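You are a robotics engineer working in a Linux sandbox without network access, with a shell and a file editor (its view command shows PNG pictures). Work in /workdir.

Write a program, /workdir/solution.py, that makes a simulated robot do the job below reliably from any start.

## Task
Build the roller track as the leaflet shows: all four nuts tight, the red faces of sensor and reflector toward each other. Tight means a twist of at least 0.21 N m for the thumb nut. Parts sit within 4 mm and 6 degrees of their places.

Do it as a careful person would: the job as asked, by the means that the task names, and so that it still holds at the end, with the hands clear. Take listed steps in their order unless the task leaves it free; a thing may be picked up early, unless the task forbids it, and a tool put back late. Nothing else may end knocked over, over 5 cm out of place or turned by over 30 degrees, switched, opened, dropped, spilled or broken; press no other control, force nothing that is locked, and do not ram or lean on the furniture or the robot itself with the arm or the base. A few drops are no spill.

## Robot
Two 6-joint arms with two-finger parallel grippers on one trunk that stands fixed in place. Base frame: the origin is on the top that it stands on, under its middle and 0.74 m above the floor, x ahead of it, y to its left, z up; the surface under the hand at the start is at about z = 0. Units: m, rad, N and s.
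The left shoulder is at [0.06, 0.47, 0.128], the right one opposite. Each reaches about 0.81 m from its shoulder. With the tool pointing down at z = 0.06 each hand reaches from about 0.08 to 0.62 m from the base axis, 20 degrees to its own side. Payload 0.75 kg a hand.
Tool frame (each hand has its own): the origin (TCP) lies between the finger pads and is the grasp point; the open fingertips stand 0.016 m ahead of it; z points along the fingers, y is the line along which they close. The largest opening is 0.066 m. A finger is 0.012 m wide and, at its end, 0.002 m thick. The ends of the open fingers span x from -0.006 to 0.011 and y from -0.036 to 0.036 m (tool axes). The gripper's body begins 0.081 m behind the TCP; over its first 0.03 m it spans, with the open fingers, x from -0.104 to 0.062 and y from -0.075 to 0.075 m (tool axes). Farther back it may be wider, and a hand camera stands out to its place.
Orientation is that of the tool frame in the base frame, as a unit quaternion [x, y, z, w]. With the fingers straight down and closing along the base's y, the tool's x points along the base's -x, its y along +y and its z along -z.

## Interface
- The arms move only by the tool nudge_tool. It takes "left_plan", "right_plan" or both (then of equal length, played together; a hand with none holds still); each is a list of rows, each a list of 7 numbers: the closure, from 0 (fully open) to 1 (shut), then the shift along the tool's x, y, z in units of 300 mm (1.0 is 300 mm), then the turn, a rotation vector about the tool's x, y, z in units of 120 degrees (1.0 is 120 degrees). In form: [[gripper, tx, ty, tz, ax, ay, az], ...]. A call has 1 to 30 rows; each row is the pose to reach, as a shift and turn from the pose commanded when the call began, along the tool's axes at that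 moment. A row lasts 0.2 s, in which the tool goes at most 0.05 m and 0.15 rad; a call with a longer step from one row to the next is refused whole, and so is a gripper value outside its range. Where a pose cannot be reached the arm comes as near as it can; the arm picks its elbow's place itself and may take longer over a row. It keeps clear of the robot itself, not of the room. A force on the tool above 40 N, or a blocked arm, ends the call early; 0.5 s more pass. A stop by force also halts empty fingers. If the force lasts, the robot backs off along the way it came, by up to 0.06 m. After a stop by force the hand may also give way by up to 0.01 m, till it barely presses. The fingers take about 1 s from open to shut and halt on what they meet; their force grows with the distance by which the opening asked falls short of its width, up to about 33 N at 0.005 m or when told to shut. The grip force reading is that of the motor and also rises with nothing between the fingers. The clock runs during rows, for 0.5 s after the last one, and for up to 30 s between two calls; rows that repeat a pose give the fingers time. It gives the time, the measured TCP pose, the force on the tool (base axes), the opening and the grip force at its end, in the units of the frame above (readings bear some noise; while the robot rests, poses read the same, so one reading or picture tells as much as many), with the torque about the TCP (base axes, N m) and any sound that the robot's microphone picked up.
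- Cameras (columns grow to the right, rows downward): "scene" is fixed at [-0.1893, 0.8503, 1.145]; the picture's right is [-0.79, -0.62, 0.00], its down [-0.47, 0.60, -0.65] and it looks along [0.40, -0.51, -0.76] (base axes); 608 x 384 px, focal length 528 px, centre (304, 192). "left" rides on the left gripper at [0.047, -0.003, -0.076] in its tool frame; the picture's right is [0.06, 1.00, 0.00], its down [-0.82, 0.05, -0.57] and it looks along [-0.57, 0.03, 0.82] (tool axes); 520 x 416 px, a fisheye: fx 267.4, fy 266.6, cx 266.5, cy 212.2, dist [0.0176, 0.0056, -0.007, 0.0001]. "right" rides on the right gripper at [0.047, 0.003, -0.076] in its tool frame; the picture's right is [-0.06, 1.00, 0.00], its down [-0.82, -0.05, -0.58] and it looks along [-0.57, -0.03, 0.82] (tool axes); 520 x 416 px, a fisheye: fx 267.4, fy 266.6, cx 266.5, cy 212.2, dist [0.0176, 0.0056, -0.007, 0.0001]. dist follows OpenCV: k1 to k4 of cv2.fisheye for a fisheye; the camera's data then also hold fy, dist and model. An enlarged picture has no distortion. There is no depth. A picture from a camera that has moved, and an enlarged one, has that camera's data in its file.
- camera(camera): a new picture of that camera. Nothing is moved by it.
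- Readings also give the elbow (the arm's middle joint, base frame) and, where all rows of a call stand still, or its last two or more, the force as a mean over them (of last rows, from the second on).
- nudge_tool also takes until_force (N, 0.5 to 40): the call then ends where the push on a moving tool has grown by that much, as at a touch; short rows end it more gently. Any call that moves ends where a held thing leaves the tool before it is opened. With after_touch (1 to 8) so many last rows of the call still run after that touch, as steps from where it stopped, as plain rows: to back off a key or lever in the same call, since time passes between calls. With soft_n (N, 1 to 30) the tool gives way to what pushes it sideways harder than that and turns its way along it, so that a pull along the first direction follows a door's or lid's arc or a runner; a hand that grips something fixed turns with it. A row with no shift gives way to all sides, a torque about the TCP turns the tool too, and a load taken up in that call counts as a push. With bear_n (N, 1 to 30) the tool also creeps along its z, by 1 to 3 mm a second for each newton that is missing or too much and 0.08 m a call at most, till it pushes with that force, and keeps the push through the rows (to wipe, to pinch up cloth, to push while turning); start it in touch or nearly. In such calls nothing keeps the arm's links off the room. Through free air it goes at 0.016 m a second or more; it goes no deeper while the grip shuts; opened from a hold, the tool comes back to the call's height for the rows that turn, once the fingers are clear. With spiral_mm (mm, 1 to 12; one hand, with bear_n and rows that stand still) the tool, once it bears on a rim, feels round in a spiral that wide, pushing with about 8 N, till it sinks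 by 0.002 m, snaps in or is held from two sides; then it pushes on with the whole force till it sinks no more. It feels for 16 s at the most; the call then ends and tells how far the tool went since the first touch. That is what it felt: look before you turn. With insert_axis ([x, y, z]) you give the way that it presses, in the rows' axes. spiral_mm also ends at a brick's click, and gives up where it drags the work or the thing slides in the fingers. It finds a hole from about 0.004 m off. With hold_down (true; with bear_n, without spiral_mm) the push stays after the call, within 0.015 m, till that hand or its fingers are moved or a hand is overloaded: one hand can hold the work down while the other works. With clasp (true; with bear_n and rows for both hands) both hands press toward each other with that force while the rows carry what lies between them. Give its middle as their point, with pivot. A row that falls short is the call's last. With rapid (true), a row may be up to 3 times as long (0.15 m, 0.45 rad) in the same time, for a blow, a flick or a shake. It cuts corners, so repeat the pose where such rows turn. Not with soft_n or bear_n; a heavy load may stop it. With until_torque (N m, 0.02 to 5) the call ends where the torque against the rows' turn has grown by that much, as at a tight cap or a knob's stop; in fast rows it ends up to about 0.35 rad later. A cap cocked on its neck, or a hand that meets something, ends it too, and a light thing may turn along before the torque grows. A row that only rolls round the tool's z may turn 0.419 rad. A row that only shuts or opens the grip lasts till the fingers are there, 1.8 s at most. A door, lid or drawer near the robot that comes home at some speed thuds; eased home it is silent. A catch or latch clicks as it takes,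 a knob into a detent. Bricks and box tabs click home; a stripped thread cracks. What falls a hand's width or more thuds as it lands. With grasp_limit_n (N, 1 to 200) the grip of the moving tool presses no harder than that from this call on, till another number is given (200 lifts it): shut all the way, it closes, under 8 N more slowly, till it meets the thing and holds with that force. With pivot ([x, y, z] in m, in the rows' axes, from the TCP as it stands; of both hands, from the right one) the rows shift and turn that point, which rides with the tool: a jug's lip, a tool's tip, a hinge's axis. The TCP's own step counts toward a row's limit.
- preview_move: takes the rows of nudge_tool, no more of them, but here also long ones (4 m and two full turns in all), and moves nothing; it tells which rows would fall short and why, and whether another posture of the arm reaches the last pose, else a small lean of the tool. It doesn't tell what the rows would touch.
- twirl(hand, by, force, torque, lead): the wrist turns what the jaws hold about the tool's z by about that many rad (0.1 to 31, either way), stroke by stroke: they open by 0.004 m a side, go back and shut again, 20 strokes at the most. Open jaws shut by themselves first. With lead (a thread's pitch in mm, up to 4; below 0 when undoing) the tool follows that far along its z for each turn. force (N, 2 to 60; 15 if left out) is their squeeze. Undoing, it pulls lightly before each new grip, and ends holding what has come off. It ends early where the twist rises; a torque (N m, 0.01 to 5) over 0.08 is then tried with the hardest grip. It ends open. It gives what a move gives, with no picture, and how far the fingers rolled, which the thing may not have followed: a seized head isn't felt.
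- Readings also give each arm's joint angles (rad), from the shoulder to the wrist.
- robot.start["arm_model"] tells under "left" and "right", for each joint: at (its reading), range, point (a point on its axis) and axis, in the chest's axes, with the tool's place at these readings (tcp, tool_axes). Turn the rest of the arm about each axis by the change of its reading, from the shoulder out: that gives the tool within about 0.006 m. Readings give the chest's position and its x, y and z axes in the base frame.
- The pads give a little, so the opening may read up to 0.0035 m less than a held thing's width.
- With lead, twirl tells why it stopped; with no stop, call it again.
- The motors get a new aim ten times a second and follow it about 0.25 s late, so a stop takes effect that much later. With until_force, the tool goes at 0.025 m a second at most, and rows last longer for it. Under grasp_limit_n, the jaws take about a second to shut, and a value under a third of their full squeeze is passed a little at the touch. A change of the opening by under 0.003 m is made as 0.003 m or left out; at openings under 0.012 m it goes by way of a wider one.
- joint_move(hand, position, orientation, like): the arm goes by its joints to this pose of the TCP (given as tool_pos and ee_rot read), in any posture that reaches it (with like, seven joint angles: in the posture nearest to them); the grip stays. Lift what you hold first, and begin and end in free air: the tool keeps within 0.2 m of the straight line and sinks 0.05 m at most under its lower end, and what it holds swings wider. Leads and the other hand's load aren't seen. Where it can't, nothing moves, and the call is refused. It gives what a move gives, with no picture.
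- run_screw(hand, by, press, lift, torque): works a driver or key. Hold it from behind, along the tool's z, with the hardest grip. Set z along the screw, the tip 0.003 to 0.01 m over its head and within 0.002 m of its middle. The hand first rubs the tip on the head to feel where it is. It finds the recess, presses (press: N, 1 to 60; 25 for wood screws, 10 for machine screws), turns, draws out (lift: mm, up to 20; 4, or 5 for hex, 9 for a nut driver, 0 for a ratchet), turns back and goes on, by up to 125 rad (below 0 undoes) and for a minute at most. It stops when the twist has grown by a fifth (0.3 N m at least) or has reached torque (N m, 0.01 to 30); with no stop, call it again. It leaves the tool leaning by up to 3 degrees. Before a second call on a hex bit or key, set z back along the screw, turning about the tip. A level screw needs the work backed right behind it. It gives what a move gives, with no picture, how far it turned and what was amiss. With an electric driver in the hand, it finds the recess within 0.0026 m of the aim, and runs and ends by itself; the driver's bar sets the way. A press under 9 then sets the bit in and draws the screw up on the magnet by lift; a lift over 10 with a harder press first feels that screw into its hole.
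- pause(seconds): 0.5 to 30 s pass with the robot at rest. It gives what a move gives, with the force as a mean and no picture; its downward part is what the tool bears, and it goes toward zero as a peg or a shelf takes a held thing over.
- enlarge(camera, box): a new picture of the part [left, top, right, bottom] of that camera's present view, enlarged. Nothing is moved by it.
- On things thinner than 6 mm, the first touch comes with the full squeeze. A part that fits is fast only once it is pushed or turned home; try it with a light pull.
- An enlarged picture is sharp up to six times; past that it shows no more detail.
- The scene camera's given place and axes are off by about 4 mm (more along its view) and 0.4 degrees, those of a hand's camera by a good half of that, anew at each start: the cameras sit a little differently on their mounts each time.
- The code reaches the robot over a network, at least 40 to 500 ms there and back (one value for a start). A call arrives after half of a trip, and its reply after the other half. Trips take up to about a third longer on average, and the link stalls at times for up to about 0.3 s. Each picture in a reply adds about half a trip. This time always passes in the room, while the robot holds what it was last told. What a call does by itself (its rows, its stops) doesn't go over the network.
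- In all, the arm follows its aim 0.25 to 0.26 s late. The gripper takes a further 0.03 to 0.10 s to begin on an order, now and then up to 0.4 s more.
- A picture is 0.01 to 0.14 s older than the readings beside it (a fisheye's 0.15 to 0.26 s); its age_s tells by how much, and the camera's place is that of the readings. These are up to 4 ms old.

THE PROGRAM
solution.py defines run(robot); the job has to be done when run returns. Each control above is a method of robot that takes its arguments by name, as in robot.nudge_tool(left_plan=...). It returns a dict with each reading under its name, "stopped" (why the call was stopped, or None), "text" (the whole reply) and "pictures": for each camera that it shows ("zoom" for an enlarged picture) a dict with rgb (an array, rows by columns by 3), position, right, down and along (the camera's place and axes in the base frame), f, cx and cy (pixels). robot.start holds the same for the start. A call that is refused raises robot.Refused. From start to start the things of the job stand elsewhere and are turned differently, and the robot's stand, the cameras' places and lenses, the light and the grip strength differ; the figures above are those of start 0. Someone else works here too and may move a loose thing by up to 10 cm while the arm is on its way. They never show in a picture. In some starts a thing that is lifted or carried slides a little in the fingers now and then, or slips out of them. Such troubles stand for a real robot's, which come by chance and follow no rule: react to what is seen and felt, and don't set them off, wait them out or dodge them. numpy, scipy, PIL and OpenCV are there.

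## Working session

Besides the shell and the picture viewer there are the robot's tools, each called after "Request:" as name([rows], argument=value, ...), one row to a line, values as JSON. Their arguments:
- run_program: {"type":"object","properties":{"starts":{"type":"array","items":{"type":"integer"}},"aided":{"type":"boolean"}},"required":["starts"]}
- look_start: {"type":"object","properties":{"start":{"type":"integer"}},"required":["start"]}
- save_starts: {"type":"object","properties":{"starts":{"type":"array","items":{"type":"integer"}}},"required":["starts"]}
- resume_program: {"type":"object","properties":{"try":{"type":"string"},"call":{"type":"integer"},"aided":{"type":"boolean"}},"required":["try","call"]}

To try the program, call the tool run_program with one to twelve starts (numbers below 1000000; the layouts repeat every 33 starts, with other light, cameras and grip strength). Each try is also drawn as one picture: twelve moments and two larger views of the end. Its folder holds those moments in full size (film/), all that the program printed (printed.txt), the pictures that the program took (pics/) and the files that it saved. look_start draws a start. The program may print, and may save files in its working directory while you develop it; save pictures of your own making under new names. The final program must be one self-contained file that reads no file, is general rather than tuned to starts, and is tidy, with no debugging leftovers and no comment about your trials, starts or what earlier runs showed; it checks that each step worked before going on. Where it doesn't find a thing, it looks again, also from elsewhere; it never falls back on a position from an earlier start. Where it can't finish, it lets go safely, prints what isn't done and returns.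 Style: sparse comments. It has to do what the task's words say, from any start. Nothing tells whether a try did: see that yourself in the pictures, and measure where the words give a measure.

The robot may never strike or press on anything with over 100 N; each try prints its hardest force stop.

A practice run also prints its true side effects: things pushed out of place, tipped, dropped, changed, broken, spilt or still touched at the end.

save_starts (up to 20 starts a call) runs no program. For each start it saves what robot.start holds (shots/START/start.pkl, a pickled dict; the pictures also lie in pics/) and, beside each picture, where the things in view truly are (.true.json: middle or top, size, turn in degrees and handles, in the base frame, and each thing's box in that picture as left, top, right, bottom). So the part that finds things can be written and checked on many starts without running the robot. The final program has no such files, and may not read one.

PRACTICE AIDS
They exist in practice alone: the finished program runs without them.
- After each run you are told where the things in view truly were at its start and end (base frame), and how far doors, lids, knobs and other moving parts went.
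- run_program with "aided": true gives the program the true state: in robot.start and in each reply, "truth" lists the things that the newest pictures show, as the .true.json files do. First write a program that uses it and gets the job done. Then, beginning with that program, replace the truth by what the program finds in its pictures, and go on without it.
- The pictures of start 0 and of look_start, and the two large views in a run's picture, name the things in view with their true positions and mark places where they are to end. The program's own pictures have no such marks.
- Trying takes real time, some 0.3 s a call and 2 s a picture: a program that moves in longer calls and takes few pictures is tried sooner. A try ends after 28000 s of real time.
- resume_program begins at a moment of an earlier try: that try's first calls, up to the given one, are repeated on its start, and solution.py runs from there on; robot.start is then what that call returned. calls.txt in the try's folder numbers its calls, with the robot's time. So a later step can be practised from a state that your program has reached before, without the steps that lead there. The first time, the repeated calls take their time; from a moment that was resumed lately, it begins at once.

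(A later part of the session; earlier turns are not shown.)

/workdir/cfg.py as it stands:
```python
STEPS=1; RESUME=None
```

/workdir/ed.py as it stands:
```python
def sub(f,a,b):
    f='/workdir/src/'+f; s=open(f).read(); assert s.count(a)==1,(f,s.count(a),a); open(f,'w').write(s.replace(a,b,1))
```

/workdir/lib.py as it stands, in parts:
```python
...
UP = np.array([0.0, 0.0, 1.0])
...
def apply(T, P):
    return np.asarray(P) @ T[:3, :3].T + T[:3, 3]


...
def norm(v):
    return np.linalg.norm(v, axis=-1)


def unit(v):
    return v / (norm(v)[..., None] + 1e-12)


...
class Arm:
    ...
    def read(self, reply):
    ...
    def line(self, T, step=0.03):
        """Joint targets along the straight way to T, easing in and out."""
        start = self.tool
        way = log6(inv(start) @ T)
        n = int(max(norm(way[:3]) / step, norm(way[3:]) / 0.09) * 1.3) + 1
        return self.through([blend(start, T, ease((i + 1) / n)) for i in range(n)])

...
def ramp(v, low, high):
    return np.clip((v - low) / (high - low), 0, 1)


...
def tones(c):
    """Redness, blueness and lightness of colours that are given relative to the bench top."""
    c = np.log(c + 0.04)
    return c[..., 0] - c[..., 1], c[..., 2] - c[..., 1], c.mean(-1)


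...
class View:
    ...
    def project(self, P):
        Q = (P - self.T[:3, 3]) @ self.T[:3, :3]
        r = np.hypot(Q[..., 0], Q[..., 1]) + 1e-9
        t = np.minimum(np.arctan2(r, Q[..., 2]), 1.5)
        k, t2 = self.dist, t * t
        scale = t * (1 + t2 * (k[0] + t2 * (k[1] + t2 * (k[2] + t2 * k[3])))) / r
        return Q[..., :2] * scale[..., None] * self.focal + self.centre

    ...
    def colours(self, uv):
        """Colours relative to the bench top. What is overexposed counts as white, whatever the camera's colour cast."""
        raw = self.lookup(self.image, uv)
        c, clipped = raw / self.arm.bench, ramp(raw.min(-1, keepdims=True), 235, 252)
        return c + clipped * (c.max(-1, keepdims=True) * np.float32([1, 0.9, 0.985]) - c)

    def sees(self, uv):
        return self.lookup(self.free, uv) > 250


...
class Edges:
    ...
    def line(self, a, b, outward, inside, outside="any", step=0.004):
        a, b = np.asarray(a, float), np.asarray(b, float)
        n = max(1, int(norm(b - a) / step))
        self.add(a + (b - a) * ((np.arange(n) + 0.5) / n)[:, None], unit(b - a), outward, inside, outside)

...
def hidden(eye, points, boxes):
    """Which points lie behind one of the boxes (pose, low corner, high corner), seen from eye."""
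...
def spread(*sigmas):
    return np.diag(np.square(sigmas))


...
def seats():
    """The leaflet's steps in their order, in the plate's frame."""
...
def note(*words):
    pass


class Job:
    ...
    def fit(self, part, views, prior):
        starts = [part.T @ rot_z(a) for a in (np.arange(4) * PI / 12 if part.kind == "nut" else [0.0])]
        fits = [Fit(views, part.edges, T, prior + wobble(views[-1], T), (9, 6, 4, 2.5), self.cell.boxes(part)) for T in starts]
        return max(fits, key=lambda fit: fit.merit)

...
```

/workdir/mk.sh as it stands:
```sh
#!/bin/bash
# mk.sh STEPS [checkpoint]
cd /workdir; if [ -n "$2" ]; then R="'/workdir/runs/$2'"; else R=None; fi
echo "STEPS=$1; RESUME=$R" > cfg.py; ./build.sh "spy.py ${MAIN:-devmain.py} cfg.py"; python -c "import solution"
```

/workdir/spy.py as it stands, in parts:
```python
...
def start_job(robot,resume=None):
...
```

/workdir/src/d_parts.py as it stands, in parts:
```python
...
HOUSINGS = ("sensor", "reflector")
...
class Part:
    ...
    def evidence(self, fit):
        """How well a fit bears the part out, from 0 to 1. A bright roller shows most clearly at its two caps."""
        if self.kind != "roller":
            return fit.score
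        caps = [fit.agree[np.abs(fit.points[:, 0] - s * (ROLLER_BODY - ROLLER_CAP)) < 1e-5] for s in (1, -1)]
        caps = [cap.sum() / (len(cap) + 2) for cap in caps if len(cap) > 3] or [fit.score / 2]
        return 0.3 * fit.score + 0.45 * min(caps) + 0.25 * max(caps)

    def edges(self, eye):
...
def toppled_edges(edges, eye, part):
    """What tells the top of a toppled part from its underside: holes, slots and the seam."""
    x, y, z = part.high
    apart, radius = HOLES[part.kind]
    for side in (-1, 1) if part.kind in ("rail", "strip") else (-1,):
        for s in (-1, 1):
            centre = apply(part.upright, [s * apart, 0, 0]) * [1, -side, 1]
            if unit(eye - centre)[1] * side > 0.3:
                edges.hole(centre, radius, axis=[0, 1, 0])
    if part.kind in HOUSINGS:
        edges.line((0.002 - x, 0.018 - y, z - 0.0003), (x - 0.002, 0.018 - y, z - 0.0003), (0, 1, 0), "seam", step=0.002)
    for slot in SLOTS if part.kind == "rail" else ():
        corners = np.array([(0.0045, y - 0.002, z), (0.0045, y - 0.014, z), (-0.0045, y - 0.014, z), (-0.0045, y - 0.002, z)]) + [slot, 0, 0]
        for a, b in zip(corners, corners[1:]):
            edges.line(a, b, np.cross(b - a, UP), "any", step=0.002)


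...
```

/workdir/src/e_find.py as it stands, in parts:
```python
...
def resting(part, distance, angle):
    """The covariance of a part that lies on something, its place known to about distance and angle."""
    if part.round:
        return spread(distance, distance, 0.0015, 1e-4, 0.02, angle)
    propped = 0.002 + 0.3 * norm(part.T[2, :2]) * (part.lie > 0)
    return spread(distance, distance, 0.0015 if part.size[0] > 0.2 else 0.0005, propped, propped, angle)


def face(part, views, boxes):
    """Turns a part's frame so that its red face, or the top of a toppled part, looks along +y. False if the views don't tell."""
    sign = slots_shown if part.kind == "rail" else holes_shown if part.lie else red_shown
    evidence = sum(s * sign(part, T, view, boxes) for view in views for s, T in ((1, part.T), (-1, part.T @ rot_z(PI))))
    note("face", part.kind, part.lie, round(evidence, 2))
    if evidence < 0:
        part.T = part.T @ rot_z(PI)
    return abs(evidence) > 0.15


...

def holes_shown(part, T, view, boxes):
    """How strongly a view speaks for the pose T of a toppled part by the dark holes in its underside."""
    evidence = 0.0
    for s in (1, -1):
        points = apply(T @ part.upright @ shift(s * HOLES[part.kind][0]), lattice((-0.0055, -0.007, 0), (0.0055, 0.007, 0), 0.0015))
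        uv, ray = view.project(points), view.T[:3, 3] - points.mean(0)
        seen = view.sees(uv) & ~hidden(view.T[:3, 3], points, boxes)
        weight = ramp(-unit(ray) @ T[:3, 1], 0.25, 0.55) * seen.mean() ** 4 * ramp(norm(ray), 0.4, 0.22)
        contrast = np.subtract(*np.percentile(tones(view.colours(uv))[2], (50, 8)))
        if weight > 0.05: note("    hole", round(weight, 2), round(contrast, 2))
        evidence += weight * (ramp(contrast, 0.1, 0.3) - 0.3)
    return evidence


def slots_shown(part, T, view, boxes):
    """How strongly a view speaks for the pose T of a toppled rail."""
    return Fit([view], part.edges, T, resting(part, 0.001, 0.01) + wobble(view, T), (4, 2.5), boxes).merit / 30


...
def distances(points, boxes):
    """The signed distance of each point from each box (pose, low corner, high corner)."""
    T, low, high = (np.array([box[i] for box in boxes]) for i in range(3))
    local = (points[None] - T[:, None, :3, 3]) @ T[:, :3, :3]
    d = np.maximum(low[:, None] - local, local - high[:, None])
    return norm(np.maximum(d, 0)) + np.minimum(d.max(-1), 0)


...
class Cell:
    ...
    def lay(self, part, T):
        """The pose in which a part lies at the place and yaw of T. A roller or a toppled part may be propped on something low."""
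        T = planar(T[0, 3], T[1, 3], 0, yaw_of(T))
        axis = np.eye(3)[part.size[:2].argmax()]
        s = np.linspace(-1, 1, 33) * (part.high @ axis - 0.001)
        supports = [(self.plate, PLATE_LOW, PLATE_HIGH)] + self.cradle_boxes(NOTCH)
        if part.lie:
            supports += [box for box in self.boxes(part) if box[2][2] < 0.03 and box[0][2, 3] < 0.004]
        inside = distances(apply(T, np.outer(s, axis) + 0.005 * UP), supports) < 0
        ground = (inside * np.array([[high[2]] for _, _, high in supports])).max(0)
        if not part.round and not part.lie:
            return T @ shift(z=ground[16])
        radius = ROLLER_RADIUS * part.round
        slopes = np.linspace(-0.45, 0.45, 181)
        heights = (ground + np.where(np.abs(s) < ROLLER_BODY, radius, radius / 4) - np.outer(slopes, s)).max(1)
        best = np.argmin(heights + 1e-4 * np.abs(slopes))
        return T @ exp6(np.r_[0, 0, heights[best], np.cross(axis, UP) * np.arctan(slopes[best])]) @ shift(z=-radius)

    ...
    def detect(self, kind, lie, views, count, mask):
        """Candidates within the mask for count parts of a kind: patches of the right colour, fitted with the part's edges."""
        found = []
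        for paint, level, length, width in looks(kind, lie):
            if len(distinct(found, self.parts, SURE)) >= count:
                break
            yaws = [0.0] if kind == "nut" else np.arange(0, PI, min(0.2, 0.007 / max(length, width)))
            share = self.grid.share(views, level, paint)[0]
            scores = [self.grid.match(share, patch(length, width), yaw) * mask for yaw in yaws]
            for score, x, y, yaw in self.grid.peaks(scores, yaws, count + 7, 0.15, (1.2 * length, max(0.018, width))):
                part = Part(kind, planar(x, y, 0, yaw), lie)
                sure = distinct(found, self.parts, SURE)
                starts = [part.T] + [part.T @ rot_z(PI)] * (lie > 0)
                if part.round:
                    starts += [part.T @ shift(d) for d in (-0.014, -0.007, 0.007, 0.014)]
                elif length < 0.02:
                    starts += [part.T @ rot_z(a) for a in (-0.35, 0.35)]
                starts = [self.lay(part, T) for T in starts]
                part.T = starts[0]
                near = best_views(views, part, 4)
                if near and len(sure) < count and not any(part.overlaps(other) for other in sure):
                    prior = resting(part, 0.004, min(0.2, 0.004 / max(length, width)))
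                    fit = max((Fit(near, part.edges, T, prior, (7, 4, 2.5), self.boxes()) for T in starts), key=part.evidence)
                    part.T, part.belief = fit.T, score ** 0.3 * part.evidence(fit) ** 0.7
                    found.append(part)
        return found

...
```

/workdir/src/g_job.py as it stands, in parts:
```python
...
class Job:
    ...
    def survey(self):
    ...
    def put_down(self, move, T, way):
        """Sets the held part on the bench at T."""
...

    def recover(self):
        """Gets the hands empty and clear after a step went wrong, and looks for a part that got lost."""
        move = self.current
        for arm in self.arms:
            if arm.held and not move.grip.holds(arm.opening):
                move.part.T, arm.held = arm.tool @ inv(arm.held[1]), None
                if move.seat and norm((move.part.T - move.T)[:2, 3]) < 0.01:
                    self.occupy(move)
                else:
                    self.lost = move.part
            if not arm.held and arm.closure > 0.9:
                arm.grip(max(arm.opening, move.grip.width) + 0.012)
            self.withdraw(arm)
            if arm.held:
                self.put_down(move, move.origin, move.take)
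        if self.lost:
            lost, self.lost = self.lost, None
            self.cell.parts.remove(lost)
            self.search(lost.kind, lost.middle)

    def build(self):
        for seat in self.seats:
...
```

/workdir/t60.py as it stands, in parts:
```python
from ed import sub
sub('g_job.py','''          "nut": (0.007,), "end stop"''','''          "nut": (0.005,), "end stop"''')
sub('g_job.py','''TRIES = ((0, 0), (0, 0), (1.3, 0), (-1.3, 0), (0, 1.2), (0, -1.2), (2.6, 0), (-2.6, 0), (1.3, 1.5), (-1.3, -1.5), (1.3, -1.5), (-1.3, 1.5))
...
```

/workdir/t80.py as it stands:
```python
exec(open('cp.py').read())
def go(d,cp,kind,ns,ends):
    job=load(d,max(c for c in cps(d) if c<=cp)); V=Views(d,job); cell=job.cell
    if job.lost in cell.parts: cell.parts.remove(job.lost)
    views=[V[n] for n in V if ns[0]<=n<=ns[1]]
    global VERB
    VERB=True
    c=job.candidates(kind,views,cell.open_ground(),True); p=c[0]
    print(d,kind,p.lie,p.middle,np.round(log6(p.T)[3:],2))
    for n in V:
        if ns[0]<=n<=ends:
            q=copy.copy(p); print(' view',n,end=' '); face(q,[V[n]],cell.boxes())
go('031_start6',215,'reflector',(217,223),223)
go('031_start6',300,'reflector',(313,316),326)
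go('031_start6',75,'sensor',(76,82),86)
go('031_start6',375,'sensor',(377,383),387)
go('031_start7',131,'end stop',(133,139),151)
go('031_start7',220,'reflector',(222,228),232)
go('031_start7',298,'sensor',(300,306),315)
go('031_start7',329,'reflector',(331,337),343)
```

View /workdir/v/a.png

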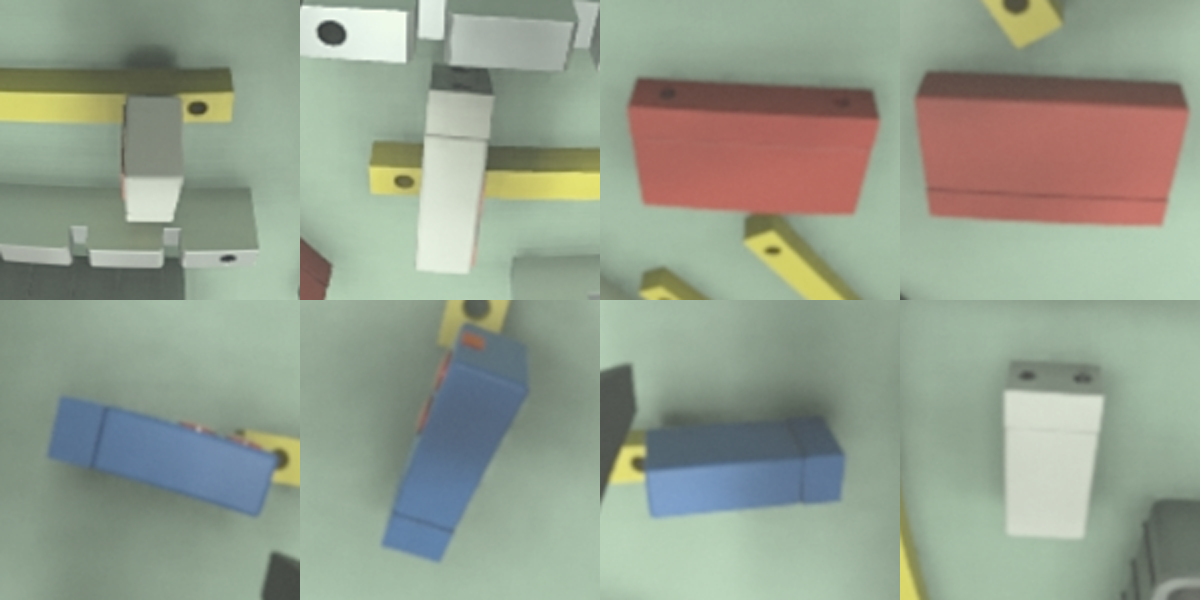

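```bash
cd /workdir && cat > p1.py <<'E'
from ed import sub
import re
s=open('src/e_find.py').read()
a=s.index('def holes_shown'); b=s.index('def slots_shown')
s=s[:a]+'''def seam_shown(part, T, view, boxes):
    """How strongly a view speaks for the pose T of a toppled box by the dark seam above its foot."""
    x, y, z = part.high
    points = apply(T, [(a, 0.018 - y + b, z) for a in np.linspace(-0.7 * x, 0.7 * x, 18) for b in np.linspace(-0.006, 0.006, 31)])
    uv, ray = view.project(points), view.T[:3, 3] - part.middle
    if not view.sees(uv).all() or hidden(view.T[:3, 3], points, boxes).any() or not view.sees(view.project(2 * part.middle - points + 2 * z * T[:3, 2] - z * T[:3, 2])).all():
        return 0.0
    light = tones(view.colours(uv))[2].reshape(3, 6, 31).mean(1)
    dip = np.median((np.minimum(light[:, :-10], light[:, 10:]) - light[:, 5:-5]).max(1))
    note("    seam", round(dip, 3), round(norm(ray), 2))
    return ramp(unit(ray) @ T[:3, 2], 0.4, 0.7) * ramp(dip, 0.008, 0.05)


'''+s[b:]
s=s.replace('holes_shown if','seam_shown if')
s=s.replace(" or not view.sees(view.project(2 * part.middle - points + 2 * z * T[:3, 2] - z * T[:3, 2])).all()","")
open('src/e_find.py','w').write(s)
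sub('e_find.py','''        inside = distances(apply(T, np.outer(s, axis) + 0.005 * UP), supports) < 0
''','''        aside = np.cross(axis, UP)
        inside = np.any([distances(apply(T, np.outer(s, axis) + k * part.high * aside + 0.005 * UP), supports) < 0
                         for k in ((-0.7, 0, 0.7) if part.lie else (0,))], axis=0)
''')
sub('e_find.py','heights[best], np.cross(axis, UP) * np.arctan','heights[best], aside * np.arctan')
sub('e_find.py','''    propped = 0.002 + 0.3 * norm(part.T[2, :2]) * (part.lie > 0)
    return spread(distance, distance, 0.0015 if part.size[0] > 0.2 else 0.0005, propped, propped, angle)
''','''    propped = 0.002 + 0.2 * norm(part.T[2, :2]) * (part.lie > 0)
    return spread(distance, distance, 0.0015 if part.size[0] > 0.2 or propped > 0.01 else 0.0005, propped, propped, angle)
''')
sub('e_find.py','''                starts = [self.lay(part, T) for T in starts]
                part.T = starts[0]
''','''                laid = [self.lay(part, T) for T in starts]
                part.T = laid[0]
                starts = laid + starts * int(lie > 0 and part.T[2, 3] > 0)
''')
sub('e_find.py','score ** 0.3 * part.evidence(fit) ** 0.7','score ** 0.3 * (part.evidence(fit) * fit.seen / (fit.seen + 3)) ** 0.7')
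sub('d_parts.py','    if part.kind in HOUSINGS:\n        edges.line((0.002 - x','    if part.kind not in ("rail", "strip"):\n        edges.line((0.002 - x')
E
python p1.py; ./mk.sh 1; sed -i "s/face(q,\[V\[n\]\],cell.boxes())/face(q,[V[n]],cell.boxes())/" t80.py; timeout 300 python t80.py | cut -c1-150 | paste -sd' ' | sed 's/  candidates/\n/g; s/ face [a-z ]* [12] / = /g; s/  */ /g'
```

```text
 reflector 2:0.82(0.263,0.321) 1:0.47(0.315,0.133) 0:0.46(0.443,0.459) 1:0.43(0.262,0.324) 1:0.43(0.262,0.324) 0:0.42(0.264,0.343) 031_start6 reflector 2 [0.263 0.321 0.025] [-0.03 0.4 3.09] view 217 seam 0.161 0.23 seam 0.001 0.23 = 1.0 view 219 seam 0.115 0.26 seam 0.002 0.26 = 1.0 view 221 seam 0.259 0.18 seam -0.002 0.18 = 1.0 view 223 seam 0.197 0.19 seam -0.0 0.19 = 1.0 
 reflector 2:0.88(0.263,0.310) 0:0.50(0.459,0.078) 0:0.44(0.272,0.455) 1:0.42(0.458,0.511) 1:0.39(0.268,0.317) 1:0.39(0.268,0.317) 031_start6 reflector 2 [0.263 0.31 0.029] [-0. 0.48 3.05] view 314 seam 0.239 0.17 seam 0.0 0.17 = 1.0 view 316 seam 0.222 0.2 seam -0.0 0.2 = 1.0 view 318 seam 0.146 0.21 seam -0.002 0.21 = 1.0 view 321 seam 0.001 0.24 seam -0.006 0.24 = 0.0 view 324 seam 0.076 0.3 seam -0.001 0.3 = 1.0 view 326 seam 0.262 0.18 seam 0.003 0.18 = 1.0 
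 sensor 1:0.89(0.133,0.173) 2:0.34(0.138,0.174) 2:0.29(0.125,0.175) 0:0.28(0.132,0.177) 2:0.23(0.153,0.181) 0:0.19(0.131,0.156) 031_start6 sensor 1 [0.133 0.173 0.011] [ 0. -0. -3.13] view 76 seam 0.163 0.26 seam 0.003 0.26 = 1.0 view 78 seam 0.19 0.24 seam 0.006 0.24 = 1.0 view 80 seam 0.289 0.2 seam 0.004 0.2 = 1.0 view 82 seam 0.36 0.2 seam 0.002 0.2 = 1.0 view 84 seam 0.154 0.2 seam 0.006 0.2 = 1.0 view 86 seam 0.071 0.13 seam -0.004 0.13 = 1.0 
 sensor 2:0.79(0.191,0.072) 1:0.33(0.193,0.071) 0:0.19(0.207,0.066) 0:0.14(0.168,0.090) 1:0.13(0.158,0.069) 1:0.12(0.180,0.097) 031_start6 sensor 2 [0.191 0.072 0.016] [ 0. -0. -1.65] view 379 seam 0.123 0.25 seam 0.001 0.25 = 1.0 view 381 seam 0.181 0.19 seam 0.001 0.19 = 1.0 view 383 seam 0.35 0.2 seam 0.001 0.2 = 1.0 view 385 seam 0.135 0.2 seam -0.025 0.2 = 1.0 view 387 seam 0.104 0.13 seam -0.041 0.13 = 1.0 
 end stop 1:0.90(0.162,0.237) 0:0.26(0.176,0.239) 0:0.12(0.156,0.250) 0:0.09(0.171,0.207) 0:0.07(0.186,0.224) 0:0.01(0.297,0.351) 031_start7 end stop 1 [0.162 0.237 0.011] [-0. -0. -2.09] view 133 seam 0.105 0.24 seam -0.001 0.24 = 1.0 view 135 seam 0.084 0.25 = 1.0 view 137 seam 0.14 0.19 seam -0.002 0.19 = 1.0 view 139 seam 0.159 0.2 seam 0.001 0.2 = 1.0 view 141 seam 0.075 0.21 seam 0.0 0.21 = 1.0 view 144 seam 0.006 0.23 seam 0.001 0.23 = 0.0 view 147 seam 0.03 0.25 seam 0.0 0.25 = 0.4 view 149 seam 0.123 0.2 seam 0.001 0.2 = 1.0 view 151 seam 0.121 0.13 seam -0.005 0.13 = 1.0 
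 reflector 2:0.77(0.164,0.204) 1:0.70(0.143,-0.153) 1:0.66(0.169,0.070) 1:0.63(0.169,0.070) 1:0.63(0.221,0.073) 1:0.62(0.221,0.073) 031_start7 reflector 2 [0.164 0.204 0.017] [-0. 0. 1.03] view 222 seam -0.003 0.22 seam 0.093 0.22 = -1.0 view 224 seam 0.001 0.25 seam 0.069 0.25 = -1.0 view 226 seam -0.0 0.2 seam 0.122 0.2 = -1.0 view 228 seam -0.001 0.2 seam 0.14 0.2 = -1.0 view 230 seam 0.0 0.2 seam 0.084 0.2 = -1.0 view 232 seam -0.009 0.14 seam 0.077 0.14 = -1.0 
 sensor 2:0.81(0.182,0.209) 1:0.25(0.180,0.207) 0:0.22(0.164,0.215) 1:0.17(0.158,0.184) 0:0.16(0.191,0.212) 1:0.11(0.171,0.231) 031_start7 sensor 2 [0.182 0.209 0.026] [ 0.21 -0.19 -1.64] view 300 seam 0.107 0.26 = 1.0 view 302 seam 0.07 0.21 seam -0.003 0.21 = 1.0 view 304 seam 0.15 0.2 seam 0.0 0.2 = 1.0 view 306 seam 0.088 0.18 seam 0.001 0.18 = 1.0 view 309 seam 0.076 0.21 seam -0.007 0.21 = 1.0 view 312 seam 0.078 0.23 seam -0.007 0.23 = 1.0 view 315 seam 0.073 0.25 seam -0.001 0.25 = 1.0 
 reflector 1:0.80(0.222,0.293) 0:0.59(0.450,0.354) 2:0.41(0.425,0.358) 2:0.39(0.516,-0.119) 2:0.39(0.516,-0.119) 0:0.37(0.336,0.047) 031_start7 reflector 1 [0.222 0.293 0.011] [ 0. -0. -1.54] view 331 seam 0.044 0.28 seam -0.004 0.28 = 0.86 view 333 seam 0.001 0.24 = 0.0 view 335 seam 0.133 0.2 seam 0.001 0.2 = 1.0 view 337 seam 0.089 0.19 seam 0.002 0.19 = 1.0 view 339 seam 0.027 0.21 seam 0.001 0.21 = 0.45 view 341 seam 0.084 0.2 seam -0.023 0.2 = 1.0 view 343 seam 0.1 0.13 seam -0.03 0.13 = 1.0
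```

```bash
cd /workdir && cat > p1.py <<'E'
from ed import sub
sub('e_find.py','''    note("    seam", round(dip, 3), round(norm(ray), 2))
    return ramp(unit(ray) @ T[:3, 2], 0.4, 0.7) * ramp(dip, 0.008, 0.05)''','''    return ramp(unit(ray) @ T[:3, 2], 0.4, 0.7) * ramp(norm(ray), 0.45, 0.3) * ramp(dip, 0.008, 0.05)''')
s=open('src/g_job.py').read().rstrip('\n')+'''

    def finish(self):
        """Sets down what is still held and takes both hands clear."""
        self.lost = None
        steps = [self.empty_hands] + [functools.partial(self.park, arm) for arm in self.arms]
        for step in steps if self.cell else []:
            try:
                step()
            except Failed as failure:
                print("While clearing up:", failure)
'''
open('src/g_job.py','w').write(s)
sub('g_job.py','''    def recover(self):
        """Gets the hands empty and clear after a step went wrong, and looks for a part that got lost."""
        move = self.current
''','''    def empty_hands(self):
        """Gets the hands empty and clear after a step went wrong."""
        move = self.current
''')
sub('g_job.py','''                self.put_down(move, move.origin, move.take)
        if self.lost:
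''','''                self.put_down(move, move.origin, move.take)

    def recover(self):
        """Empties the hands and looks for a part that got lost."""
        self.empty_hands()
        if self.lost:
''')
E
python p1.py
cat > devmain.py <<'E'
def run(robot):
    import traceback
    job=start_job(robot,RESUME)
    try:
        if not RESUME:
            job.survey(); note('parts',len(job.cell.parts))
        job.seats=job.seats[:STEPS] if STEPS>1 else job.seats
        job.build()
    except Exception as e:
        note(traceback.format_exc()[-700:]); print('EXC',repr(e))
    try: job.finish()
    except Exception as e: print('FINISH',repr(e))
    print([s.name for s in job.seats if not s.done],sum('FAILED' in l for l in LOG))
    finish()
E
./mk.sh 1; df -h . | tail -1; du -sh runs
```

```text
/dev/vda        252G  5.8G   76G   8% /
3.5G	runs
```

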